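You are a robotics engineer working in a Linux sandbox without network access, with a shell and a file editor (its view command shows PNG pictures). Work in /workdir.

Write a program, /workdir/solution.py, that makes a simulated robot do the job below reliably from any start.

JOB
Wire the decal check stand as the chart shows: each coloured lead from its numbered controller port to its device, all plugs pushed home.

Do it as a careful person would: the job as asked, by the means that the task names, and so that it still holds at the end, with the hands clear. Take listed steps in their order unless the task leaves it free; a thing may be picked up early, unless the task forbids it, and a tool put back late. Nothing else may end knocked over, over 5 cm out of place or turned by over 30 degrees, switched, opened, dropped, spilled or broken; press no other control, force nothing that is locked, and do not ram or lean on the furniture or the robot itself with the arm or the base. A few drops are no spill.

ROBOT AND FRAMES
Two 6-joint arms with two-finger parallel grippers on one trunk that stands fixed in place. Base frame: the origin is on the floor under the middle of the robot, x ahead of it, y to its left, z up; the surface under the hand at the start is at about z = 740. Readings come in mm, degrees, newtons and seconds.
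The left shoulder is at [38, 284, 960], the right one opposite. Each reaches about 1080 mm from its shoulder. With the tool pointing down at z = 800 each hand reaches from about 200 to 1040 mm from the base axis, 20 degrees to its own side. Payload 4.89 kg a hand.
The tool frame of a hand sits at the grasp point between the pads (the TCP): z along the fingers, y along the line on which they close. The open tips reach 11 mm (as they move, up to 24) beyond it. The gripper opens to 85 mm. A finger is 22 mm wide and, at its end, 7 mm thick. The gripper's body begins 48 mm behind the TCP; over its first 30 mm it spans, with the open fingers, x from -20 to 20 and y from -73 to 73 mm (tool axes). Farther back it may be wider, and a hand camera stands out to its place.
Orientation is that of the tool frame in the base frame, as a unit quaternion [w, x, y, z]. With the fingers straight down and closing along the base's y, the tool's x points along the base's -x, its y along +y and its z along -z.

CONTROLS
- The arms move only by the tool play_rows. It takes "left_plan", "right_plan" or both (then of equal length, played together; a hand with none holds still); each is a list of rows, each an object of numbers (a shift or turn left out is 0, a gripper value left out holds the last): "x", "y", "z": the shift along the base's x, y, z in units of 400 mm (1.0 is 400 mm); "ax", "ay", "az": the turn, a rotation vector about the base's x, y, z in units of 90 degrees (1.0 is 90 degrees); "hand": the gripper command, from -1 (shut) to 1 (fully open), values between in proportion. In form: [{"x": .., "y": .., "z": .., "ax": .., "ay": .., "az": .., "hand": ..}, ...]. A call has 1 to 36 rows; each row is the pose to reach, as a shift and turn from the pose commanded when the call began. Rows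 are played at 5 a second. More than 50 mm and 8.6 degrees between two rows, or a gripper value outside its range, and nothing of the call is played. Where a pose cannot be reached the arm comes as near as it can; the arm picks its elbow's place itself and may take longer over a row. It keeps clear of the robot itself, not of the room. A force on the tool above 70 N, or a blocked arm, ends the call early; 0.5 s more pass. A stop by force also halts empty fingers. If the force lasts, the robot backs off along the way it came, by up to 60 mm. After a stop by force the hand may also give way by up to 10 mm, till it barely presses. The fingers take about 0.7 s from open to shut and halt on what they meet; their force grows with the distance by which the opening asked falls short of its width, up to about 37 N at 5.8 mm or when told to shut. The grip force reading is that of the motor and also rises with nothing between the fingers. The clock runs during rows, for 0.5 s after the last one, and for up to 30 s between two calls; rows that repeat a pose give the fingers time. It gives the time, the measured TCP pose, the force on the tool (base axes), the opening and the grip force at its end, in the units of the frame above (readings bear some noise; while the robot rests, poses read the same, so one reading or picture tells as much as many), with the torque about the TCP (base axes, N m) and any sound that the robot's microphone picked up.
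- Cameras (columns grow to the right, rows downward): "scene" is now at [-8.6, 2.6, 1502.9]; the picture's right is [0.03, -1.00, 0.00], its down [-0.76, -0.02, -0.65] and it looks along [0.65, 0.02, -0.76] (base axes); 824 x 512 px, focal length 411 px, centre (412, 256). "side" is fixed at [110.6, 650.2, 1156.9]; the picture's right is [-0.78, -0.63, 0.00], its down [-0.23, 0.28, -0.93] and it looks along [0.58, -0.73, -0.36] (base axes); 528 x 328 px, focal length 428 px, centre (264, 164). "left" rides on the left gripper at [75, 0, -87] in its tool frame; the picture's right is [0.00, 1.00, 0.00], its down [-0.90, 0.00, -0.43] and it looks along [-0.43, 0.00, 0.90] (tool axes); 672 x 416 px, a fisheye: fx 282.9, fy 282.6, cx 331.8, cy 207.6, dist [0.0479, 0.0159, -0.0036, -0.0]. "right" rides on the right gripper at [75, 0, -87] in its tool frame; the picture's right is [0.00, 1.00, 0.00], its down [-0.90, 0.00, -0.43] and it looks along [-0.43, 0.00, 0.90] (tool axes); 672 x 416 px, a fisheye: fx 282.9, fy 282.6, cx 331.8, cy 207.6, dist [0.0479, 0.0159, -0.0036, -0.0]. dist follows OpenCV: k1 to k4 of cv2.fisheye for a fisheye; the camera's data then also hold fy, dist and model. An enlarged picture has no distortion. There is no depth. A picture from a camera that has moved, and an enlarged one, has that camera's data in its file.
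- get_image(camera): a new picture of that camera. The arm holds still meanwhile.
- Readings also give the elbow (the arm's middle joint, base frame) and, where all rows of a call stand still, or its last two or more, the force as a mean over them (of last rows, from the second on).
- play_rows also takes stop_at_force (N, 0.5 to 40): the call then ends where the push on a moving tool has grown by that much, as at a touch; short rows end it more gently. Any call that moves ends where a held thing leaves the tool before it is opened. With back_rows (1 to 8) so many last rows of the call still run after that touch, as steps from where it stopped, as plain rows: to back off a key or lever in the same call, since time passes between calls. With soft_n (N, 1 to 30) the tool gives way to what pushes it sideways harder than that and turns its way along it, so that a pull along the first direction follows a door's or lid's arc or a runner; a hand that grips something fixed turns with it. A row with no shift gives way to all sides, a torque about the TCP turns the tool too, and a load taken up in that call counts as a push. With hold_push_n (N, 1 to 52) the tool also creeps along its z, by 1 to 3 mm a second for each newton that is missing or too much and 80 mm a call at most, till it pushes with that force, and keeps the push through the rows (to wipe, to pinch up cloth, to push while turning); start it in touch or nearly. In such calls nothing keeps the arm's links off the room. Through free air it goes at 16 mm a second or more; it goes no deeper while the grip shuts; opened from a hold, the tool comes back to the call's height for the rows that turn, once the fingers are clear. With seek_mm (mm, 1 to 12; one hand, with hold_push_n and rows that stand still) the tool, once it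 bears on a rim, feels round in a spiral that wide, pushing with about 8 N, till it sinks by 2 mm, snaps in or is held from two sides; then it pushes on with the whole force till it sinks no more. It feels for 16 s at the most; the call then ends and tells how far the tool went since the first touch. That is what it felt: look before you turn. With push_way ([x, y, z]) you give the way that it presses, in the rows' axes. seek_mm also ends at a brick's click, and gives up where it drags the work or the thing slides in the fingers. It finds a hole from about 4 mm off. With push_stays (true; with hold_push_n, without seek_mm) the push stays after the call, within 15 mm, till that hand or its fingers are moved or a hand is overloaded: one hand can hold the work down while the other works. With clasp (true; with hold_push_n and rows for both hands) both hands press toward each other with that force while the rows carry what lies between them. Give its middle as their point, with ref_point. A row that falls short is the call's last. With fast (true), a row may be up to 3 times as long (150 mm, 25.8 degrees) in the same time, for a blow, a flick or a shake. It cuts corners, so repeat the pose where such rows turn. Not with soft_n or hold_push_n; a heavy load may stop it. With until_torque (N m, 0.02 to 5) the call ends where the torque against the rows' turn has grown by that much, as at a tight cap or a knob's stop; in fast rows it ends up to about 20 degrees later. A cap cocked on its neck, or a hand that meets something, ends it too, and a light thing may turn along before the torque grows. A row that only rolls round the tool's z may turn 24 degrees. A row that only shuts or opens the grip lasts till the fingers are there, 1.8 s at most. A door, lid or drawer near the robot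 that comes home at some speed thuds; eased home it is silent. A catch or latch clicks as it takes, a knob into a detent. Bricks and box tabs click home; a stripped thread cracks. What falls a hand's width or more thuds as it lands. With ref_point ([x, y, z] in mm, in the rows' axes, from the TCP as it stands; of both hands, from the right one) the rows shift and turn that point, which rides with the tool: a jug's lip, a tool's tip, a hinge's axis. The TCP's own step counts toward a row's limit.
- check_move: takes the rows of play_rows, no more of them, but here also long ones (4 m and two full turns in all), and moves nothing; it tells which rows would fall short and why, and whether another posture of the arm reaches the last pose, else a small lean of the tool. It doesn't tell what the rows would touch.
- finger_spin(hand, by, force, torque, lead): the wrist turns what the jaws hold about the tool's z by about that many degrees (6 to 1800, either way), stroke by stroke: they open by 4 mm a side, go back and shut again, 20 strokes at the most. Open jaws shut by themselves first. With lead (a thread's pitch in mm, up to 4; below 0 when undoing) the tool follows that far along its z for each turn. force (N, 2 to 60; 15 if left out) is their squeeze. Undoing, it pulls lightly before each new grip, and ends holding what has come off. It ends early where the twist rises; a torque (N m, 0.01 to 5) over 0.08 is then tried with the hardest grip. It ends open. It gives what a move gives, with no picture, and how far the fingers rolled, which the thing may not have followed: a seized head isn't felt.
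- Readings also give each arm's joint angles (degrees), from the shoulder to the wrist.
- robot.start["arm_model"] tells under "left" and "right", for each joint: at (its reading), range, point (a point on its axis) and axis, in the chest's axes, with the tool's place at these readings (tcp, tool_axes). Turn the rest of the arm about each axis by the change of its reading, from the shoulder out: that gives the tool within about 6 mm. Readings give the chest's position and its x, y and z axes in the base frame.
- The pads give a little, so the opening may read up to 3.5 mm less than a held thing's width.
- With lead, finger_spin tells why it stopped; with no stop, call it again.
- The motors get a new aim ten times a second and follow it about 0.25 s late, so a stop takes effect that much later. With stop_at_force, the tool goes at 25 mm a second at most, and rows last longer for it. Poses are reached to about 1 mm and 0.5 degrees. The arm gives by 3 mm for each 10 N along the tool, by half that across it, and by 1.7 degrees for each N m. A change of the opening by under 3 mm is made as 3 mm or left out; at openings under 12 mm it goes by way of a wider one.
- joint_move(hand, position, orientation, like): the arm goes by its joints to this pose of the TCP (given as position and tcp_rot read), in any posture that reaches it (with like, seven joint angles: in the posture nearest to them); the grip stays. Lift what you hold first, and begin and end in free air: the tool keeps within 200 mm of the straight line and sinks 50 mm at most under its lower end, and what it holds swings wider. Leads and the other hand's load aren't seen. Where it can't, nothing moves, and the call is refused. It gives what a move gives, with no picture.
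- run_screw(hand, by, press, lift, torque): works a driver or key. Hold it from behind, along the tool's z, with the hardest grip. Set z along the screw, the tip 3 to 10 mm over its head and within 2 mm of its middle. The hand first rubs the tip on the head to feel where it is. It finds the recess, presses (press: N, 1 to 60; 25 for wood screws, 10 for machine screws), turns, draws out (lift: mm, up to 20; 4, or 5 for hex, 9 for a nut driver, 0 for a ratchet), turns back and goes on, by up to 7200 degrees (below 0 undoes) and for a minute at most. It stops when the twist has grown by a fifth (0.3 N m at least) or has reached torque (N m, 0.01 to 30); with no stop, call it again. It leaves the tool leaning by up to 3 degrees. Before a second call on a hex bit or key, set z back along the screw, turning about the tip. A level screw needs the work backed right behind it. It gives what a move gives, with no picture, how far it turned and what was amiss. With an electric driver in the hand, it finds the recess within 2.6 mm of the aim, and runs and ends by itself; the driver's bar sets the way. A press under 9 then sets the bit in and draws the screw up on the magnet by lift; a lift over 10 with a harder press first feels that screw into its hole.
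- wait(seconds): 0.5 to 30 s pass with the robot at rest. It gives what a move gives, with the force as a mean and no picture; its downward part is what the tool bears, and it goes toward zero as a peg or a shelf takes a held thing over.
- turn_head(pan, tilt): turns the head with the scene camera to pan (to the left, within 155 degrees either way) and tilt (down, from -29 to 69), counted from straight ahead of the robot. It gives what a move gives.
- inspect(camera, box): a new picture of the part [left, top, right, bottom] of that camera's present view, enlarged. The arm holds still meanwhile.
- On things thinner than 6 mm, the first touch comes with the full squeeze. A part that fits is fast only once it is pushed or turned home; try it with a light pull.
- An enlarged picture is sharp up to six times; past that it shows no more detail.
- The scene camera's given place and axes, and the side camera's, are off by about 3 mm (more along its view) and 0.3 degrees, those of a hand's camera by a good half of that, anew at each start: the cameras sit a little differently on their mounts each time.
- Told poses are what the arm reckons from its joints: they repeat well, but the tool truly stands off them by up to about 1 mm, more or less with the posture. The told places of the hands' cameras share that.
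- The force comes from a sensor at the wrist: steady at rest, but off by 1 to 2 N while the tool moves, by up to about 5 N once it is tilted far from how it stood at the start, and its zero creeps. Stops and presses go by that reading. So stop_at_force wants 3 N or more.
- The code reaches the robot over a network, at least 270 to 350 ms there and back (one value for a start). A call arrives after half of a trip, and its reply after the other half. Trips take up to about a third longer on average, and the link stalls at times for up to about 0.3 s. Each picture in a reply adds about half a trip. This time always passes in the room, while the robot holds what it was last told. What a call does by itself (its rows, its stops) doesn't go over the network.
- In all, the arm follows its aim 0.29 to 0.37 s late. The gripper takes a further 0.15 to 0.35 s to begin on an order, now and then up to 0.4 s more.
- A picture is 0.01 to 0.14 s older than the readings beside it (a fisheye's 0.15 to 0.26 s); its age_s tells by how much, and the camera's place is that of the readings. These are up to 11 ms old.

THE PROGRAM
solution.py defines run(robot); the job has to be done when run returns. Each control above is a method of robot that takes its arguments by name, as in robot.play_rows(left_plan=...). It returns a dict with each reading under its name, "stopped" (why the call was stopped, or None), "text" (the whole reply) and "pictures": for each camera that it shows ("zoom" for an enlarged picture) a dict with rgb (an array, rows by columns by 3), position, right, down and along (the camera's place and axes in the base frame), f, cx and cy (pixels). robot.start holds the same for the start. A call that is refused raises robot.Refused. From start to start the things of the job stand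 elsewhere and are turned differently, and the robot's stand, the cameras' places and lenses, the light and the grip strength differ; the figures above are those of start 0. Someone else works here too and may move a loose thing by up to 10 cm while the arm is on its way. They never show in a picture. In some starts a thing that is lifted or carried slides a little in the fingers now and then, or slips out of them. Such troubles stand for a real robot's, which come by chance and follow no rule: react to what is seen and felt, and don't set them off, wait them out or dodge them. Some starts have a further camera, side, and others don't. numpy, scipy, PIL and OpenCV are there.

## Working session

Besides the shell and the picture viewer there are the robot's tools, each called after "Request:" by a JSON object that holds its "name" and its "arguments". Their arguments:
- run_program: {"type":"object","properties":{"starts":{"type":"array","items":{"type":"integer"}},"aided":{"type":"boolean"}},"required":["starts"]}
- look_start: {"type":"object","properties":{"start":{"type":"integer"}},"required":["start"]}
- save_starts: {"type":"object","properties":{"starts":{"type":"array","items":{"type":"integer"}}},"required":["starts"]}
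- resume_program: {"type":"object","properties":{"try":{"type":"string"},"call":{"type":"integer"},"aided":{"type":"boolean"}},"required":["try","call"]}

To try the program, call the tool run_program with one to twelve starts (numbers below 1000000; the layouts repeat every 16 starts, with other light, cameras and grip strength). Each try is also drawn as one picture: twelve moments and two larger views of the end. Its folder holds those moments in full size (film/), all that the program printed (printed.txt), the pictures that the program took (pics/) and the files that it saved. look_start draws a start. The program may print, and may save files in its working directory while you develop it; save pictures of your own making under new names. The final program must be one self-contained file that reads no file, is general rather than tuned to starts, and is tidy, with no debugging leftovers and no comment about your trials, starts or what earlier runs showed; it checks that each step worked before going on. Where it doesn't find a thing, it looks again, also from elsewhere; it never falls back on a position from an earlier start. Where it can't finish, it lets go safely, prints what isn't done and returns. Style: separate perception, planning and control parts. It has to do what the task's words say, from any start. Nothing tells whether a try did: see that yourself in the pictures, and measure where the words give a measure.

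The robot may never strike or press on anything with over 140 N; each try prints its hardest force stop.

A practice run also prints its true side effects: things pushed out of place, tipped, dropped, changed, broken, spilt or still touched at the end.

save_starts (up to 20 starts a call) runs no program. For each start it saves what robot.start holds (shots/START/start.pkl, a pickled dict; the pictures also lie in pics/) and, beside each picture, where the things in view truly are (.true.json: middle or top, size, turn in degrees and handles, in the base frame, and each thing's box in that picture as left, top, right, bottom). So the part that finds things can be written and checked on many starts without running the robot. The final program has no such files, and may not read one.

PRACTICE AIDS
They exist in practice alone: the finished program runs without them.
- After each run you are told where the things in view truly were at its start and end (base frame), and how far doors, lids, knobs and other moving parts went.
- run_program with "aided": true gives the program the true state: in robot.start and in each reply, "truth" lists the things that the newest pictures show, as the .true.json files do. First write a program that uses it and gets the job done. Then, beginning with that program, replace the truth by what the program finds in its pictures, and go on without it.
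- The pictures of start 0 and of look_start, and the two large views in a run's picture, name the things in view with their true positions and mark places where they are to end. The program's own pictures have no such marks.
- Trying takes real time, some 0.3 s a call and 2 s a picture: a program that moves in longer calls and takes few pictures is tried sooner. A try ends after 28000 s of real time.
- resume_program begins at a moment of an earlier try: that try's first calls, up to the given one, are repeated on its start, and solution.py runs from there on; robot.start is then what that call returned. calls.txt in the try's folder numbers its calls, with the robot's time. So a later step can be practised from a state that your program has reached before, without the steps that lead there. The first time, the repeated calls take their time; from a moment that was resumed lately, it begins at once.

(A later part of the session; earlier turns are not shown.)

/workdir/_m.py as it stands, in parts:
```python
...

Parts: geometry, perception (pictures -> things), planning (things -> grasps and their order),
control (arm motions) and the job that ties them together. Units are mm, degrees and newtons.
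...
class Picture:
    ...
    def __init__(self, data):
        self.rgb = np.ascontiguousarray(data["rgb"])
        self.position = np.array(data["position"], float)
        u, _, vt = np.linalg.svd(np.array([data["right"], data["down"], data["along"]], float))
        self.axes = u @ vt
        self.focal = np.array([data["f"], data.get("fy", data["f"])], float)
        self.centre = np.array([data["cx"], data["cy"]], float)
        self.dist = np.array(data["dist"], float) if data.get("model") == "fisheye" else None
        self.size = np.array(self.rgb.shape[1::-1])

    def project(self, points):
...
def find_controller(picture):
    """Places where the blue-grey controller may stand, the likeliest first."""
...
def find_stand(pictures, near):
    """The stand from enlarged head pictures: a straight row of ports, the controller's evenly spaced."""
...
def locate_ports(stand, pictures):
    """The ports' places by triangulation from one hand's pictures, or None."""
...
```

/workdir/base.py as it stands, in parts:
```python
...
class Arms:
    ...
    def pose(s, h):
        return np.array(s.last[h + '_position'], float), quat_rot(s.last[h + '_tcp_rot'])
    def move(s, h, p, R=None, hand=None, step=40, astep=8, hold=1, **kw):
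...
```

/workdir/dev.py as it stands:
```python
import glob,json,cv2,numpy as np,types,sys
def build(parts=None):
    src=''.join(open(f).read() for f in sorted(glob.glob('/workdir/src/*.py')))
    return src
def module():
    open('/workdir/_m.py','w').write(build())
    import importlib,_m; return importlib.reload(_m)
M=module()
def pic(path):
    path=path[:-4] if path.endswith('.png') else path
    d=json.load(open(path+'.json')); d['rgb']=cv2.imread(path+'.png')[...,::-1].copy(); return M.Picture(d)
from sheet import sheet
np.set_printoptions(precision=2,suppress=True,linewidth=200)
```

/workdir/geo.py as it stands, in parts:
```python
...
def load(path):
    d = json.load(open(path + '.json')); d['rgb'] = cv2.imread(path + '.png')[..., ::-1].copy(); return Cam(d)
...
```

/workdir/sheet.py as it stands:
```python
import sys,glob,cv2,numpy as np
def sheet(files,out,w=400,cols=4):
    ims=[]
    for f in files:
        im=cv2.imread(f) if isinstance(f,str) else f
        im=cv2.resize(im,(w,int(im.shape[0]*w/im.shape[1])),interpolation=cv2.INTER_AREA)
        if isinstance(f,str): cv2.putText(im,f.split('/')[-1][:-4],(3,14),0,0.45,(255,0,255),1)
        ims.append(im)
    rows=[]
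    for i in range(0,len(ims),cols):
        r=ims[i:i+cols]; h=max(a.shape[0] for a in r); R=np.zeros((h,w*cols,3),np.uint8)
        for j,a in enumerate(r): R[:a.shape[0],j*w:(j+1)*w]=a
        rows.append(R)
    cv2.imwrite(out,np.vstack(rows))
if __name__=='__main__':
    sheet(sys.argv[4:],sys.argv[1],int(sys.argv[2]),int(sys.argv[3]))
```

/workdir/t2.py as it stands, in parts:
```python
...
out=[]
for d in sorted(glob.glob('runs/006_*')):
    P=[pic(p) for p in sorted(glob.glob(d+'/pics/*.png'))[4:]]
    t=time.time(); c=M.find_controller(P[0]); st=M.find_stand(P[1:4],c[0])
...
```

View /workdir/v/a.png

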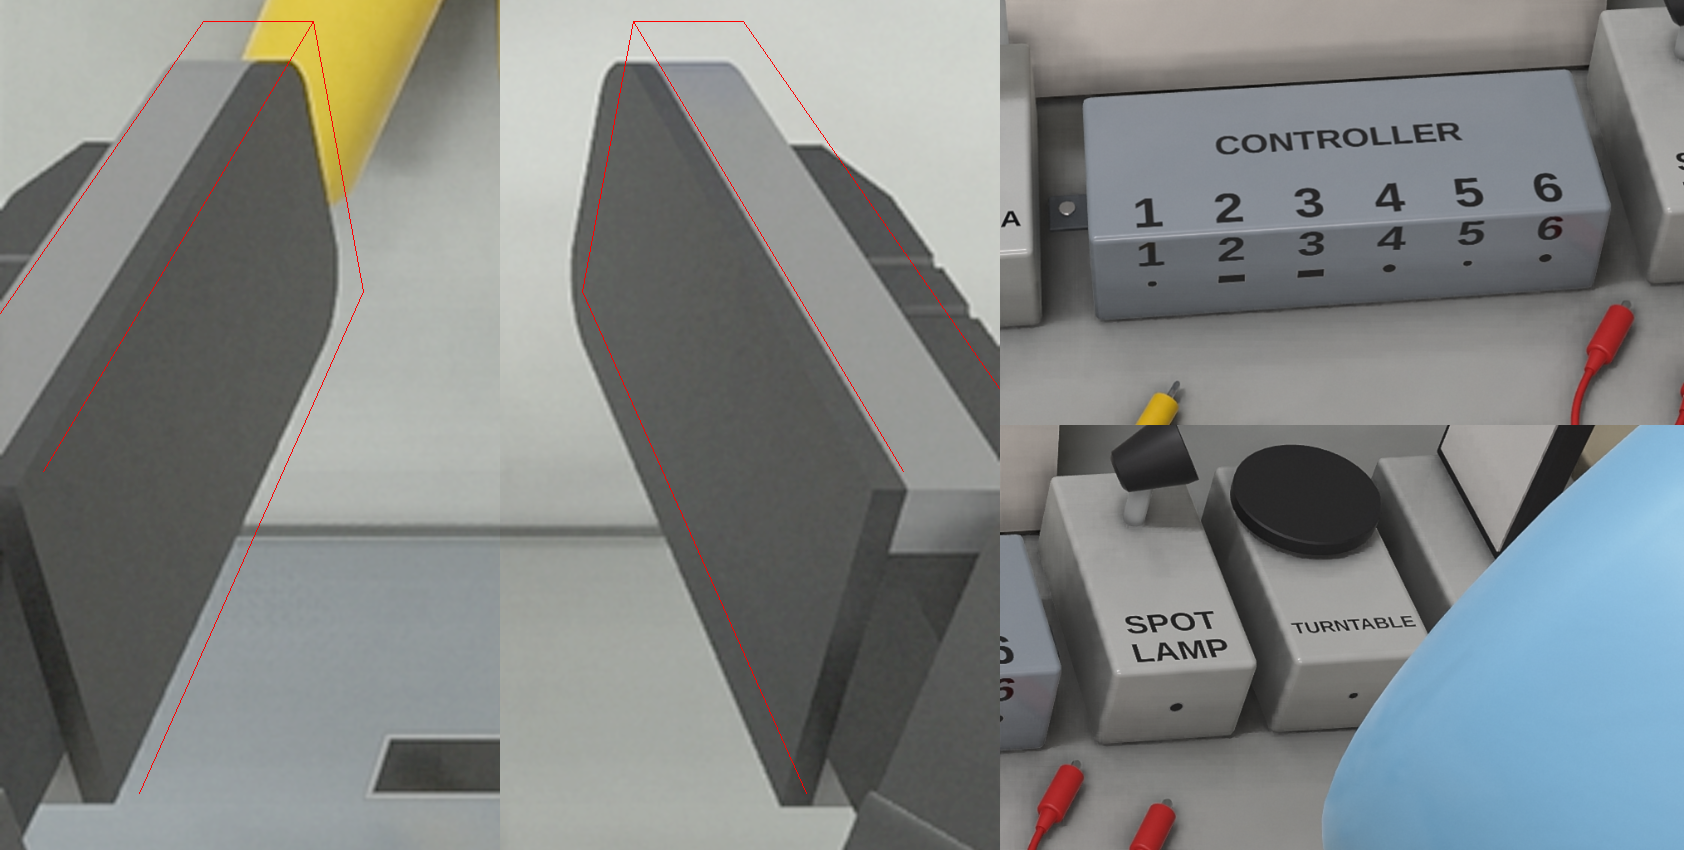

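```bash
cd /workdir; cat > t3.py <<'EOF'
from dev import *
import pickle
from scipy import ndimage
from scipy.optimize import minimize
from scipy.spatial.transform import Rotation as R
for s in (0,1,4,5):
    d=pickle.load(open(f'shots/{s}/start.pkl','rb'))
    for h in M.HANDS:
        q=d[h+'_tcp_rot']; Rt=R.from_quat(q[1:]+q[:1]); p=d['pictures'][h]
        print(s,h,Rt.inv().apply(p['position']-d[h+'_position']),Rt.inv().apply(p['along'])*100,end=' | ')
    print()
a=np.radians(25.5); A=np.array([[0,1,0],[-np.cos(a),0,-np.sin(a)],[-np.sin(a),0,np.cos(a)]])
def edges():
    E=[];N=[]
    for s in (-1,1):
        for p,q,n,k in [((9.5,43.5,10.1),(9.5,48,10.1),(0.6,0,0.8),10),((5,42.5,11),(-5,42.5,11),(0,-1,0),10),((-11,42.5,3),(-11,42.5,-18),(0,-1,0),14)]:
            E.append(np.linspace(p,q,k)*[1,s,1]); N+=[np.array(n)*[1,s,1]]*k
    return np.vstack(E),np.array(N)
def calib(P):
    E,N=edges(); G=[np.log(cv2.GaussianBlur(p.rgb.mean(2),(0,0),0.8)+60) for p in P]
    def score(D):
        t=0
        for p,g in zip(P,G):
            Rt=p.axes.T@A
            v=[]
            for sg in (1,-1):
                uv=p.project(p.position+(E+sg*0.4*N-[75,0,-87]-D[...,None,:])@Rt.T)
                v.append(ndimage.map_coordinates(g,[uv[...,1],uv[...,0]],order=1))
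            t=t+(v[0]-v[1]).mean(-1)
        return t/len(P)
    g=np.arange(-7,7.1,0.5); D=np.stack(np.meshgrid(g,g,g),-1).reshape(-1,3); b=D[score(D).argmax()]
    g=np.arange(-.8,.81,0.1); D=b+np.stack(np.meshgrid(g,g,g),-1).reshape(-1,3); sc=score(D)
    return D[sc.argmax()],sc.max()
for d in sorted(glob.glob('runs/006_*')):
    P=[pic(p) for p in sorted(glob.glob(d+'/pics/*.png'))[4:]]
    st=M.find_stand(P[1:4],M.find_controller(P[0])[0])
    for k in (0,1):
        pp=[P[6+k],P[8+k]]
        d1,s1=calib(pp); d2,s2=calib([P[10+k]])
        Q0=st and M.locate_ports(st,pp)
        for p in pp: p.position=p.position+p.axes.T@A@d1
        Q=st and M.locate_ports(st,pp)
        print(d[9:],k,d1,round(s1,2),d2,round(s2,2),Q0 is not None and Q0[:6].mean(0),Q is not None and Q[:6].mean(0))
EOF
python3 t3.py
```

```text
0 left [ 75.6    0.95 -87.3 ] [-43.01   0.01  90.28] | 0 right [ 74.8   0.1 -86.5] [-43.1    0.03  90.23] | 
1 left [ 74.2   0.8 -87.1] [-42.99  -0.08  90.29] | 1 right [ 74.83  -0.35 -86.65] [-42.92   0.04  90.32] | 
4 left [ 75.9  -1.  -86.5] [-43.01   0.03  90.28] | 4 right [ 75.1  -0.2 -86.3] [-42.92   0.09  90.32] | 
5 left [ 76.3  -0.2 -87. ] [-43.07  -0.13  90.25] | 5 right [ 75.3   0.3 -86.3] [-43.1   -0.09  90.24] | 
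start1 0 [-0.6 -0.8  0.7] 0.36 [-0.6 -0.7  0.5] 0.31 [ 884.55 -168.47  769.22] [ 885.42 -169.27  768.91]
start1 1 [-1.4 -1.4  2.9] 0.32 [ 1.2 -2.7 -0.5] 0.21 [ 882.48 -169.21  770.45] [ 885.14 -170.61  768.65]
start12 0 [ 0.1  1.7 -0.3] 0.36 [-0.   1.8 -0.6] 0.31 False False
start12 1 [-1.1  1.   1.9] 0.37 [-1.1  1.   1.7] 0.31 [784.25  28.92 770.5 ] [786.13  29.92 769.4 ]
start13 0 [-1.1 -0.   2.7] 0.31 [-1.  -0.   2.5] 0.29 [ 833.98 -169.47  770.12] [ 836.28 -169.48  768.33]
start13 1 [ 0.6  2.2 -0.7] 0.27 [ 0.7  2.2 -0.8] 0.25 [ 836.19 -172.3   767.65] [ 835.26 -170.12  768.02]
start14 0 [ 0.4 -0.4 -1.4] 0.37 [ 0.3 -0.5 -1.2] 0.36 [885.49 -19.23 766.99] [884.45 -19.64 768.  ]
start14 1 [-0.6 -0.1 -1.3] 0.36 [-0.6 -0.1 -1.3] 0.34 [884.84 -20.32 767.97] [884.71 -20.42 769.39]
start15 0 [ 1.4  2.1 -1.3] 0.35 [ 1.4  2.1 -1.3] 0.4 False False
start15 1 [-0.9 -2.   1.3] 0.38 [-0.9 -2.   1.2] 0.37 False False
start2 0 [-1.6 -0.5  2.4] 0.29 [-1.8 -0.5  2.2] 0.26 [ 885.56 -170.78  770.18] [ 888.08 -171.25  768.98]
start2 1 [0.2 0.6 1.4] 0.3 [0.4 0.6 1.3] 0.27 [ 885.4  -171.17  769.95] [ 885.92 -170.57  768.64]
start4 0 [-1.6 -1.4 -2.7] 0.34 [-1.8 -1.5 -2.5] 0.29 [884.9  -19.64 765.46] [884.94 -21.04 768.6 ]
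start4 1 [0.2 0.5 1.4] 0.32 [0.2 0.5 1.1] 0.24 [883.54 -20.93 769.62] [884.06 -20.43 768.31]
start5 0 [-1.7 -1.1  2.4] 0.38 [-1.7 -1.1  2.3] 0.37 [882.19 -69.43 769.89] [884.42 -70.33 769.02]
start5 1 [-2.5  1.3  2.9] 0.35 [-2.4  1.3  2.8] 0.27 [880.61 -71.65 770.79] [884.28 -70.32 769.46]
start8 0 [-1.5 -1.2  1.4] 0.31 [-1.6 -1.3  1.3] 0.33 [832.3   29.89 768.92] [834.29  28.7  768.46]
start8 1 [-0.   1.1 -0.1] 0.27 [-0.1  1.  -0.3] 0.26 [834.13  29.25 769.22] [834.08  30.35 769.3 ]
start9 0 [ 0.3 -0.1  0.3] 0.33 [ 0.3 -0.1  0.2] 0.34 [785.23 -20.05 769.95] [785.13 -20.16 769.53]
start9 1 [ 0.1  0.7 -0.1] 0.28 [-0.   0.8 -0.1] 0.18 [785.54 -22.33 769.17] [785.4  -21.63 769.21]
```

```bash
cd /workdir && cat src/a_head.py && cat src/b_stand.py
```

```text
"""Wire the decal check stand: each coloured lead from its controller port to its device.

Parts: geometry, perception (pictures -> things), planning (things -> grasps and their order),
control (arm motions) and the job that ties them together. Units are mm, degrees and newtons.
"""
from dataclasses import dataclass, field
from functools import lru_cache

import cv2
import numpy as np
from scipy import ndimage
from scipy.optimize import least_squares, linear_sum_assignment
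from scipy.spatial.transform import Rotation

TABLE_Z = 740.0
PORT_HEIGHT = 30.0          # of a port's middle over the table; the hand cameras measure it anew
BOX_HEIGHT = 60.0
PORT_COUNT = 6
BODY_LENGTH = 30.0          # the part of a plug that is gripped
BODY_HEIGHT = 14.0
SLEEVE_LENGTH = 11.0        # the tapered part between body and cord
CORD_WIDTH = 4.0
HANDS = ("left", "right")
UP = np.array([0.0, 0.0, 1.0])

# Hue bands of the leads in degrees; the white lead is told by its brightness.
HUES = {"red": (-25, 10), "orange": (10, 35), "yellow": (35, 72), "green": (95, 175), "blue": (200, 255)}
COLOURS = (*HUES, "white")


@dataclass(frozen=True)
class Kind:
    """A kind of connector: the plug's body and metal nose, and the area of its port."""
    name: str
    width: float
    nose: float
    port_area: float
    flat: bool


KINDS = (Kind("jack", 14.0, 14.0, 16.0, False),
         Kind("barrel", 14.0, 9.0, 33.0, False),
         Kind("flat", 18.0, 9.0, 75.0, True))


# ---------------------------------------------------------------------------- geometry

def heading(yaw):
    """The level unit vector at this angle from the base's x."""
    return np.array([np.cos(np.radians(yaw)), np.sin(np.radians(yaw)), 0.0])


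def wrap(angle):
    return (angle + 180.0) % 360.0 - 180.0


def yaw_of(vector):
    return float(np.degrees(np.arctan2(vector[1], vector[0])))


def tool_rotation(yaw, lean):
    """Fingers down, closing across `yaw`, their tips leaning ahead by `lean`."""
    return Rotation.from_euler("ZY", [yaw, 180.0 - lean], degrees=True)


class Picture:
    """A picture with its camera (pinhole or fisheye)."""

    def __init__(self, data):
        self.rgb = np.ascontiguousarray(data["rgb"])
        self.position = np.array(data["position"], float)
        u, _, vt = np.linalg.svd(np.array([data["right"], data["down"], data["along"]], float))
        self.axes = u @ vt
        self.focal = np.array([data["f"], data.get("fy", data["f"])], float)
        self.centre = np.array([data["cx"], data["cy"]], float)
        self.dist = np.array(data["dist"], float) if data.get("model") == "fisheye" else None
        self.size = np.array(self.rgb.shape[1::-1])

    def project(self, points):
        q = (np.asarray(points, float) - self.position) @ self.axes.T
        if self.dist is None:
            return q[..., :2] / np.maximum(q[..., 2:], 1e-3) * self.focal + self.centre
        r = np.hypot(q[..., 0], q[..., 1]) + 1e-9
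        theta = np.arctan2(r, q[..., 2])
        bent = theta * np.polyval([*self.dist[::-1], 1.0], theta * theta)
        return q[..., :2] * (bent / r)[..., None] * self.focal + self.centre

    def sample(self, points):
        """The colours at which a grid of points is seen; black outside the picture."""
        uv = np.clip(self.project(points), -9999, 9999).astype(np.float32)
        return cv2.remap(self.rgb, uv[..., 0], uv[..., 1], cv2.INTER_LINEAR).astype(np.float32)

    def box_round(self, points):
        uv = self.project(points)
        low = np.clip(uv.min(0), 0, self.size - 20)
        high = np.clip(uv.max(0), low + 20, self.size)
        return [int(v) for v in (*low, *high)]


class Sheet:
    """A grid on a plane in the room: rows run along `first`, columns along `second`."""

    def __init__(self, origin, first, second, first_range, second_range, step):
        self.first, self.second, self.step = np.asarray(first), np.asarray(second), step
        self.corner = np.asarray(origin) + first_range[0] * self.first + second_range[0] * self.second
        self.shape = tuple(int(round((r[1] - r[0]) / step)) + 1 for r in (first_range, second_range))

    def point(self, row, col):
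        row, col = np.asarray(row, float)[..., None], np.asarray(col, float)[..., None]
        return self.corner + self.step * (row * self.first + col * self.second)

    def cell(self, points):
        offset = (np.asarray(points, float) - self.corner) / self.step
        return offset @ self.first, offset @ self.second

    def points(self):
        return self.point(np.arange(self.shape[0])[:, None], np.arange(self.shape[1])[None, :])

    def read(self, image, points, outside=0.0):
        """The values of an image on this grid under the points."""
        rows, cols = self.cell(points)
        return ndimage.map_coordinates(image, [rows, cols], order=1, cval=outside)

    def cells(self, length):
        """A length as an odd number of cells."""
        return int(length / self.step) | 1


def level_sheet(origin, yaw, ahead, aside, step):
    return Sheet(origin, heading(yaw), heading(yaw + 90), ahead, aside, step)


def block_corners(origin, yaw, ahead, aside, up):
    return np.array([origin + a * heading(yaw) + s * heading(yaw + 90) + u * UP
                     for a in ahead for s in aside for u in up])


# ---------------------------------------------------------------------------- perception: the stand

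@dataclass(eq=False)
class Port:
    name: str
    kind: Kind
    place: np.ndarray                               # as the head sees it
    seen_by: dict = field(default_factory=dict)     # hand -> place as that hand's camera sees it
    colour: str = ""
    done: bool = False
    tries: int = 0


@dataclass
class Stand:
    """The row of ports; `yaw` points into them."""
    middle: np.ndarray
    yaw: float
    controller: list
    devices: list

    @property
    def ports(self):
        return self.controller + self.devices

    def gap(self, points):
        """How far the points lie in front of the ports."""
        return (self.middle - points) @ heading(self.yaw)

    def side(self, points):
        """How far the points lie to the left of the stand's middle."""
        return (points - self.middle) @ heading(self.yaw + 90)

    def at(self, gap, side, z):
        point = self.middle - gap * heading(self.yaw) + side * heading(self.yaw + 90)
        return np.array([point[0], point[1], z])


def darkness(image, size):
    """How much darker than its surroundings each pixel of a mark under `size` pixels is (0..1)."""
    grey = cv2.GaussianBlur(image.mean(2), (0, 0), 0.8)
    ground = cv2.morphologyEx(grey, cv2.MORPH_CLOSE, np.ones((size, size), np.uint8))
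    return (ground - grey) / (ground + 1.0)


def colour_masks(image, grey):
    """A mask for each hue band, with the picture's colour cast taken from its `grey` colour."""
    balanced = np.ascontiguousarray(image / np.maximum(grey, 1.0), dtype=np.float32)
    hue, saturation, value = cv2.split(cv2.cvtColor(balanced, cv2.COLOR_RGB2HSV))
    hue = np.where(hue > 300, hue - 360, hue)
    vivid = (saturation > 0.3) & (saturation * value > 0.13)
    return {name: vivid & (hue >= low) & (hue < high) for name, (low, high) in HUES.items()}


def find_controller(picture):
    """Places where the blue-grey controller may stand, the likeliest first."""
    sheet = level_sheet((TABLE_Z + BOX_HEIGHT - 10) * UP, 0, (300, 1300), (-800, 800), 5.0)
    image = cv2.GaussianBlur(picture.sample(sheet.points()), (0, 0), 1) + 1
    light = image.mean(2)
    lit = light > 0.6 * np.percentile(light, 75)
    blueness = (image[..., 2] - image[..., 0]) / (image[..., 2] + image[..., 0])
    blueness -= np.median(blueness[lit])
    tinted = (lit & (blueness > 0.03) & (blueness < 0.17)).astype(np.float32)
    score = cv2.blur(tinted, (52, 22)) - 0.8 * cv2.blur(tinted, (110, 60))
    places = []
    while len(places) < 2 and score.max() > 0.3:
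        row, col = np.unravel_index(score.argmax(), score.shape)
        places.append(sheet.point(row, col))
        score[max(row - 25, 0):row + 25, max(col - 40, 0):col + 40] = 0
    return places


def find_holes(picture, sheet, tallest):
    """Small lone dark marks on a sheet whose columns run along the row of ports: (place, area)."""
    image = picture.sample(sheet.points())
    dark = darkness(image, sheet.cells(tallest + 4))
    dark[ndimage.maximum_filter(image.max(2) == 0, 7)] = 0
    labels, _ = ndimage.label(dark > 0.2)
    holes, pad, beside = [], sheet.cells(1.5), sheet.cells(8)
    for index, (rows, cols) in enumerate(ndimage.find_objects(labels), 1):
        height, width = (rows.stop - rows.start) * sheet.step, (cols.stop - cols.start) * sheet.step
        if not (2 <= height <= tallest and 2.5 <= width <= 19) or min(rows.start, cols.start) < pad:
            continue
        band = labels[rows, max(cols.start - beside, 0):cols.stop + beside]
        if np.mean((band != 0) & (band != index)) > 0.03 or np.mean(labels[rows, cols] == index) < 0.55:
            continue
        patch = dark[rows.start - pad:rows.stop + pad, cols.start - pad:cols.stop + pad]
        if patch.max() < 0.3:
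            continue
        weight = np.clip((patch / patch.max() - 0.35) / 0.3, 0, 1)
        row, col = ndimage.center_of_mass(weight)
        holes.append((sheet.point(rows.start - pad + row, cols.start - pad + col),
                      weight.sum() * sheet.step ** 2))
    return holes


def find_stand(pictures, near):
    """The stand from enlarged head pictures: a straight row of ports, the controller's evenly spaced."""
    sheet = level_sheet([near[0], near[1], TABLE_Z + PORT_HEIGHT], 0, (-170, 70), (-520, 520), 0.5)
    holes = []
    for picture in pictures:
        for place, area in find_holes(picture, sheet, 13):
            sight = place - picture.position
            if all(np.linalg.norm(place - other) > 8 for other, _ in holes):
                holes.append((place, area * abs(sight[2] / sight[0])))
    holes.sort(key=lambda hole: -hole[0][1])
    places = np.array([place for place, _ in holes])
    for i, j in zip(*np.triu_indices(len(holes), 2 * PORT_COUNT - 1)):
        yaw = yaw_of(places[i] - places[j]) - 90
        row = np.flatnonzero(np.abs((places - places[i]) @ heading(yaw)) < 3.5)
        if len(row) != 2 * PORT_COUNT:
            continue
        steps = np.linalg.norm(np.diff(places[row], axis=0), axis=1)
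        runs = np.lib.stride_tricks.sliding_window_view(steps, PORT_COUNT - 1)
        first = int(np.argmin(runs.max(1)))
        if np.ptp(runs[first]) > 4:
            continue
        ports = [Port("", min(KINDS, key=lambda kind: abs(np.log(kind.port_area / holes[k][1]))), places[k])
                 for k in row]
        controller, devices = ports[first:first + PORT_COUNT], ports[:first] + ports[first + PORT_COUNT:]
        if sorted(p.kind.name for p in controller) != sorted(p.kind.name for p in devices):
            continue
        for number, (port, device) in enumerate(zip(controller, devices), 1):
            port.name, device.name = f"controller port {number}", f"device {number} from the left"
        return Stand(np.mean([p.place for p in controller], axis=0), yaw, controller, devices)
    return None


def locate_ports(stand, pictures):
    """The ports' places by triangulation from one hand's pictures, or None."""
    across = heading(stand.yaw + 90)
    sights = []
    for picture in pictures:
        origin = stand.at(0, stand.side(picture.position), stand.middle[2])
        sheet = Sheet(origin, UP, across, (-24, 24), (-240, 240), 0.4)
        holes = [place for place, _ in find_holes(picture, sheet, 9.5)]
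        for index, port in enumerate(stand.ports):
            near = [h for h in holes if np.linalg.norm(h - port.place) < 18]
            if len(near) == 1:
                way = near[0] - picture.position
                sights.append((index, picture.position, way / np.linalg.norm(way)))
    if len(sights) < 6:
        return None
    index, origins, ways = (np.array(column) for column in zip(*sights))
    if np.sum(np.bincount(index) > 1) < 2:
        return None
    sides = np.array([stand.side(port.place) for port in stand.ports])

    def places(x):
        return (stand.middle + x[:3] @ [heading(stand.yaw), across, UP]
                + np.outer(sides * (1 + x[4] / 300) + x[5:], heading(stand.yaw + 90 + x[3])))

    def misses(x):
        return np.r_[np.cross(places(x)[index] - origins, ways).ravel(), 0.15 * x[5:], 0.05 * x[4]]

    fit = least_squares(misses, np.zeros(5 + len(sides)), loss="soft_l1", f_scale=0.4)
    miss = np.linalg.norm(fit.fun[:3 * len(sights)].reshape(-1, 3), axis=1)
    return places(fit.x) if np.percentile(miss, 80) < 1.0 else None


# ---------------------------------------------------------------------------- perception: the chart

def lettering(dark):
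    """The print in a darkness image as one strip of fixed size: its words in reading order, or None."""
    ink = dark > 0.45 * dark.max()
    lines = [line for line, in ndimage.find_objects(ndimage.label(ink.mean(1) > 0.04)[0])]
    if not lines or dark.max() < 0.25:
        return None
    tallest = max(line.stop - line.start for line in lines)
    strips = []
    for line in lines:
        height = line.stop - line.start
        if height < 0.6 * tallest:
            continue
        used = ndimage.binary_closing(np.pad(ink[line].any(0), height), np.ones(max(height // 5, 1)))
        strip = dark[line][:, used[height:-height]]
        strips.append(cv2.resize(strip, (max(16 * strip.shape[1] // height, 1), 16), interpolation=cv2.INTER_AREA))
    strip = cv2.GaussianBlur(cv2.resize(np.hstack(strips), (128, 16), interpolation=cv2.INTER_AREA), (0, 0), 1.5)
    strip = strip - strip.mean(1, keepdims=True)
    return strip / (np.linalg.norm(strip) + 1e-9)


def read_label(stand, device, pictures):
    """The name that is printed on top of a device."""
    origin = device.place + (BOX_HEIGHT - PORT_HEIGHT) * UP
    picture = min(pictures, key=lambda p: np.abs(p.project(origin) / p.size - 0.5).max())
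    sheet = Sheet(origin, -heading(stand.yaw), -heading(stand.yaw + 90), (-50, -2), (-38, 38), 0.25)
    dark = darkness(picture.sample(sheet.points()), sheet.cells(5))
    labels, _ = ndimage.label(dark > 0.45 * dark.max())
    for index in np.unique(np.r_[labels[0], labels[:, 0], labels[:, -1]]):
        if index:
            dark[labels == index] = 0
    return lettering(dark)


def chart_bars(image):
    """The drawn leads that have a hue: (colour, left end, right end) in pixels, from the top down."""
    bars = []
    for colour, mask in colour_masks(image, np.median(image, axis=(0, 1))).items():
        labels, _ = ndimage.label(mask)
        found = []
        for index, (rows, cols) in enumerate(ndimage.find_objects(labels), 1):
            width = cols.stop - cols.start
            if width > 0.1 * image.shape[1] and width > 3.5 * (rows.stop - rows.start):
                v, u = np.nonzero(labels == index)
                line = np.polyfit(u, v, 1)
                found.append((width, [np.array([x, np.polyval(line, x)]) for x in (u.min(), u.max())]))
        if found:
            bars.append((colour, *max(found, key=lambda bar: bar[0])[1]))
    return sorted(bars, key=lambda bar: bar[2][1])


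def read_chart(picture):
    """The chart's rows from port 1 on: (colour, the device's name as lettering), or None."""
    image = cv2.GaussianBlur(picture.rgb.astype(np.float32), (0, 0), 0.7)
    bars = chart_bars(image)
    if len(bars) != len(HUES):
        return None
    drops = np.diff([right[1] for _, _, right in bars])
    slots = np.r_[0, np.cumsum(np.round(drops / np.median(drops)))].astype(int)
    if slots[-1] >= PORT_COUNT:
        return None
    ends = np.polyfit(slots, [np.r_[left, right] for _, left, right in bars], 2)

    def row_darkness(slot, start, stop):
        """A strip along a row, from `start` to `stop` bar lengths beyond the bar's right end."""
        left, right = np.polyval(ends, slot).reshape(2, 2)
        down = np.polyval(ends, slot + 0.5)[2:] - np.polyval(ends, slot - 0.5)[2:]
        grid = (right + np.linspace(start, stop, 420)[None, :, None] * (right - left)
                + np.linspace(-0.42, 0.42, 64)[:, None, None] * down).astype(np.float32)
        return darkness(cv2.remap(image, grid[..., 0], grid[..., 1], cv2.INTER_LINEAR,
                                  borderMode=cv2.BORDER_REPLICATE), 15)

    free = [s for s in range(slots[-1] - PORT_COUNT + 1, PORT_COUNT) if s not in slots]
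    white = max(free, key=lambda s: np.median(row_darkness(s, -0.8, -0.2), axis=1).max())
    rows = sorted([(white, "white"), *zip(slots, (bar[0] for bar in bars))])
    chart = [(colour, lettering(row_darkness(slot, 0.025, 0.86))) for slot, colour in rows]
    return None if any(name is None for _, name in chart) else chart


def assign_colours(stand, chart, labels):
    """Give each port its lead's colour by matching the chart's names to the devices' labels."""
    if chart is None or any(label is None for label in labels):
        return False
    likeness = np.array([[max(np.sum(name * np.roll(label, shift, 1)) for shift in range(-2, 3))
                          - 2.0 * (port.kind != device.kind)
                          for device, label in zip(stand.devices, labels)]
                         for port, (_, name) in zip(stand.controller, chart)])
    rows, cols = linear_sum_assignment(-likeness)
    if likeness[rows, cols].min() < -1 or likeness[rows, cols].mean() < 0.45:
        return False
    for row, col in zip(rows, cols):
        stand.controller[row].colour = stand.devices[col].colour = chart[row][0]
    return True
```

```bash
cd /workdir && cat dev.py base.py ex.py t3.py t2.py; ls runs
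```

```text
import glob,json,cv2,numpy as np,types,sys
def build(parts=None):
    src=''.join(open(f).read() for f in sorted(glob.glob('/workdir/src/*.py')))
    return src
def module():
    open('/workdir/_m.py','w').write(build())
    import importlib,_m; return importlib.reload(_m)
M=module()
def pic(path):
    path=path[:-4] if path.endswith('.png') else path
    d=json.load(open(path+'.json')); d['rgb']=cv2.imread(path+'.png')[...,::-1].copy(); return M.Picture(d)
from sheet import sheet
np.set_printoptions(precision=2,suppress=True,linewidth=200)
import numpy as np, cv2
from scipy.spatial.transform import Rotation as Rot

def quat_rot(q):
    return Rot.from_quat([q[1], q[2], q[3], q[0]])

DOWN = Rot.from_quat([0, 1, 0, 0])

def tool_rot(yaw=0, pitch=0):
    """pitch>0: fingers point forward-down"""
    return Rot.from_euler('z', yaw, degrees=True) * Rot.from_euler('y', -pitch, degrees=True) * DOWN

class Arms:
    def __init__(s, robot):
        s.r = robot; s.last = robot.start; s.cmd = {h: s.pose(h) for h in ('left','right')}
    def pose(s, h):
        return np.array(s.last[h + '_position'], float), quat_rot(s.last[h + '_tcp_rot'])
    def move(s, h, p, R=None, hand=None, step=40, astep=8, hold=1, **kw):
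        while True:
            p0, R0 = s.cmd[h]
            R1 = R0 if R is None else R
            d = np.array(p, float) - p0
            rv = (R1 * R0.inv()).as_rotvec(degrees=True)
            n = int(max(1, np.ceil(np.linalg.norm(d) / step), np.ceil(np.linalg.norm(rv) / astep)))
            rows = []; m=min(n,33)
            for i in range(1, m + 1):
                a = d * i / n / 400; b = rv * i / n / 90
                row = dict(x=a[0], y=a[1], z=a[2], ax=b[0], ay=b[1], az=b[2])
                if hand is not None: row['hand'] = hand
                rows.append({k: float(v) for k, v in row.items()})
            rows+=[rows[-1]]*hold
            s.last = s.r.play_rows(**{h + '_plan': rows}, **kw)
            s.cmd[h] = s.pose(h) if s.last['stopped'] else (p0+d*m/n, Rot.from_rotvec(rv*m/n,degrees=True)*R0)
            if n <= 33 or s.last['stopped']: return s.last
def show(tag, r, h):
    extra=[l[:24]+'..'+l[-45:] if len(l)>70 else l for l in r['text'].split('\n') if not l.startswith(('left','right','chest','head','time'))]
    print(tag, r['time'], r[h+'_position'], r[h+'_contact_force'], r[h+'_torque'], r[h+'_gripper_width'], r[h+'_grasp_force'], extra)
def truth(r,name):
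    return [(t['centre'],t['yaw'],t['tilt']) for t in r['truth'] if t['name']==name]
import json
def top_view(cam, xr, yr, z, res):
    xs=np.arange(xr[0],xr[1],res); ys=np.arange(yr[0],yr[1],res)
    G=np.stack(np.broadcast_arrays(xs[:,None],ys[None,:],z),-1).astype(float)
    uv=cam.project(G).astype(np.float32)
    return cv2.remap(cam.rgb,uv[...,0],uv[...,1],cv2.INTER_LINEAR),G
def both(A,T):
    n=1;D={}
    for h,(p,R) in T.items():
        p0,R0=A.cmd[h]; D[h]=(np.array(p)-p0,(R*R0.inv()).as_rotvec(degrees=True))
        n=int(max(n,np.ceil(np.linalg.norm(D[h][0])/48),np.ceil(np.linalg.norm(D[h][1])/8.3)))
    plans={h+'_plan':[dict(zip(['x','y','z','ax','ay','az'],map(float,np.r_[d/400,rv/90]*min(i,n)/n))) for i in range(1,n+2)] for h,(d,rv) in D.items()}
    A.last=A.r.play_rows(**plans)
    for h,(p,R) in T.items(): A.cmd[h]=(np.array(p,float),R)
    print(A.last['time'],A.last['stopped'],[np.round(A.pose(h)[0]-A.cmd[h][0],1) for h in T])
def zoom(robot,cam,pts,name='scene'):
    uv=cam.project(np.array(pts)); lo=np.maximum(uv.min(0),0); hi=np.minimum(uv.max(0),[824,512])
    return robot.inspect(camera=name,box=[int(lo[0]),int(lo[1]),int(hi[0]),int(hi[1])])
def run(robot):
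    A = Arms(robot)
    both(A,{'left':([300,620,1120],DOWN),'right':([300,-620,1120],DOWN)})
    r=robot.turn_head(pan=-5,tilt=47); print(r['time'])
    cam=Cam(robot.get_image(camera='scene')['pictures']['scene'])
    im,G=top_view(cam,(350,1250),(-700,700),790,5)
    f=cv2.GaussianBlur(im.astype(np.float32),(0,0),1)+1
    L=f.mean(2); blue=(f[...,2]-f[...,0])/(f[...,2]+f[...,0])
    ok=L>0.6*np.percentile(L,75)
    d=blue-np.median(blue[ok])
    m=(ok&(d>0.035)&(d<0.17)).astype(np.float32)
    sc=cv2.blur(m,(52,22))-0.8*cv2.blur(m,(110,60))
    c=G[np.unravel_index(sc.argmax(),sc.shape)]; print(c)
    box=lambda x0,x1,y0,y1,z0,z1:[[c[0]+x,c[1]+y,z] for x in (x0,x1) for y in (y0,y1) for z in (z0,z1)]
    zoom(robot,cam,box(-70,30,-170,170,740,800))
    zoom(robot,cam,box(-70,30,130,460,740,800))
    zoom(robot,cam,box(-70,30,-460,-130,740,800))
    zoom(robot,cam,box(80,200,-190,190,820,1090))
    r=zoom(robot,cam,box(-300,-40,-480,480,740,750))
    T=robot.start['truth']; json.dump(T,open('truth.json','w'))
    R=tool_rot(0,30); off=R.apply([75,0,-87])
    P=np.array([c[0]-45,c[1],770])
    at=lambda y:(P+[-170,y,125]-off,R)
    both(A,{'left':at(290),'right':at(-60)})
    robot.get_image(camera='left');robot.get_image(camera='right')
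    both(A,{'left':at(60),'right':at(-290)})
    robot.get_image(camera='left');robot.get_image(camera='right')
    def over(name):
        t=[t for t in T if t['name']==name][0]; yaw=(t['yaw']+180)%180-90
        R=tool_rot(yaw,-5); a=np.array([np.cos(np.radians(yaw)),np.sin(np.radians(yaw)),0])
        return np.array(t['centre'])-25*a+[0,0,190]-R.apply([75,0,-87]),R
    both(A,{'left':over('white plug'),'right':over('orange plug')})
    robot.get_image(camera='left');robot.get_image(camera='right')
    robot.inspect(camera='left',box=[222,30,442,250])
from dev import *
import pickle
from scipy import ndimage
from scipy.optimize import minimize
from scipy.spatial.transform import Rotation as R
for s in (0,1,4,5):
    d=pickle.load(open(f'shots/{s}/start.pkl','rb'))
    for h in M.HANDS:
        q=d[h+'_tcp_rot']; Rt=R.from_quat(q[1:]+q[:1]); p=d['pictures'][h]
        print(s,h,Rt.inv().apply(p['position']-d[h+'_position']),Rt.inv().apply(p['along'])*100,end=' | ')
    print()
a=np.radians(25.5); A=np.array([[0,1,0],[-np.cos(a),0,-np.sin(a)],[-np.sin(a),0,np.cos(a)]])
def edges():
    E=[];N=[]
    for s in (-1,1):
        for p,q,n,k in [((9.5,43.5,10.1),(9.5,48,10.1),(0.6,0,0.8),10),((5,42.5,11),(-5,42.5,11),(0,-1,0),10),((-11,42.5,3),(-11,42.5,-18),(0,-1,0),14)]:
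            E.append(np.linspace(p,q,k)*[1,s,1]); N+=[np.array(n)*[1,s,1]]*k
    return np.vstack(E),np.array(N)
def calib(P):
    E,N=edges(); G=[np.log(cv2.GaussianBlur(p.rgb.mean(2),(0,0),0.8)+60) for p in P]
    def score(D):
        t=0
        for p,g in zip(P,G):
            Rt=p.axes.T@A
            v=[]
            for sg in (1,-1):
                uv=p.project(p.position+(E+sg*0.4*N-[75,0,-87]-D[...,None,:])@Rt.T)
                v.append(ndimage.map_coordinates(g,[uv[...,1],uv[...,0]],order=1))
            t=t+(v[0]-v[1]).mean(-1)
        return t/len(P)
    g=np.arange(-7,7.1,0.5); D=np.stack(np.meshgrid(g,g,g),-1).reshape(-1,3); b=D[score(D).argmax()]
    g=np.arange(-.8,.81,0.1); D=b+np.stack(np.meshgrid(g,g,g),-1).reshape(-1,3); sc=score(D)
    return D[sc.argmax()],sc.max()
for d in sorted(glob.glob('runs/006_*')):
    P=[pic(p) for p in sorted(glob.glob(d+'/pics/*.png'))[4:]]
    st=M.find_stand(P[1:4],M.find_controller(P[0])[0])
    for k in (0,1):
        pp=[P[6+k],P[8+k]]
        d1,s1=calib(pp); d2,s2=calib([P[10+k]])
        Q0=st and M.locate_ports(st,pp)
        for p in pp: p.position=p.position+p.axes.T@A@d1
        Q=st and M.locate_ports(st,pp)
        print(d[9:],k,d1,round(s1,2),d2,round(s2,2),Q0 is not None and Q0[:6].mean(0),Q is not None and Q[:6].mean(0))
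from dev import *
import time
out=[]
for d in sorted(glob.glob('runs/006_*')):
    P=[pic(p) for p in sorted(glob.glob(d+'/pics/*.png'))[4:]]
    t=time.time(); c=M.find_controller(P[0]); st=M.find_stand(P[1:4],c[0])
    print(d,len(c),st and (st.middle,round(st.yaw,2),''.join(p.kind.name[0] for p in st.ports)),round(time.time()-t,1))
    if not st: continue
    ch=M.read_chart(P[4]); lab=[M.read_label(st,x,P[1:4]) for x in st.devices]
    print('  ',M.assign_colours(st,ch,lab),[p.colour[0] for p in st.ports])
    L=np.array([[max(np.sum(n*np.roll(l,s,1)) for s in range(-2,3)) for l in lab] for _,n in ch]); idx=[0,2,1,3,4,5]
    good=L[range(6),idx].copy(); L[range(6),idx]=0; print('  ',good,L.max().round(2))
    for pp in ([P[6],P[8]],[P[7],P[9]]):
        t=time.time(); Q=M.locate_ports(st,pp); print('  ',Q is not None and (Q[:6].mean(0),round(M.yaw_of(Q[6]-Q[11])-90,2),np.round(Q[:,1]-Q[:6,1].mean(),1)),round(time.time()-t,2))
    out.append(np.vstack([np.hstack([n for _,n in ch]),np.hstack([lab[i] for i in idx])]))
cv2.imwrite('v/a.png',cv2.resize(np.clip(128+np.vstack(out)*2500,0,255),None,fx=2,fy=2))
002_start0
003_start0
004_start0
005_start0
006_start1
006_start12
006_start13
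006_start14
006_start15
006_start2
006_start4
006_start5
006_start8
006_start9
```

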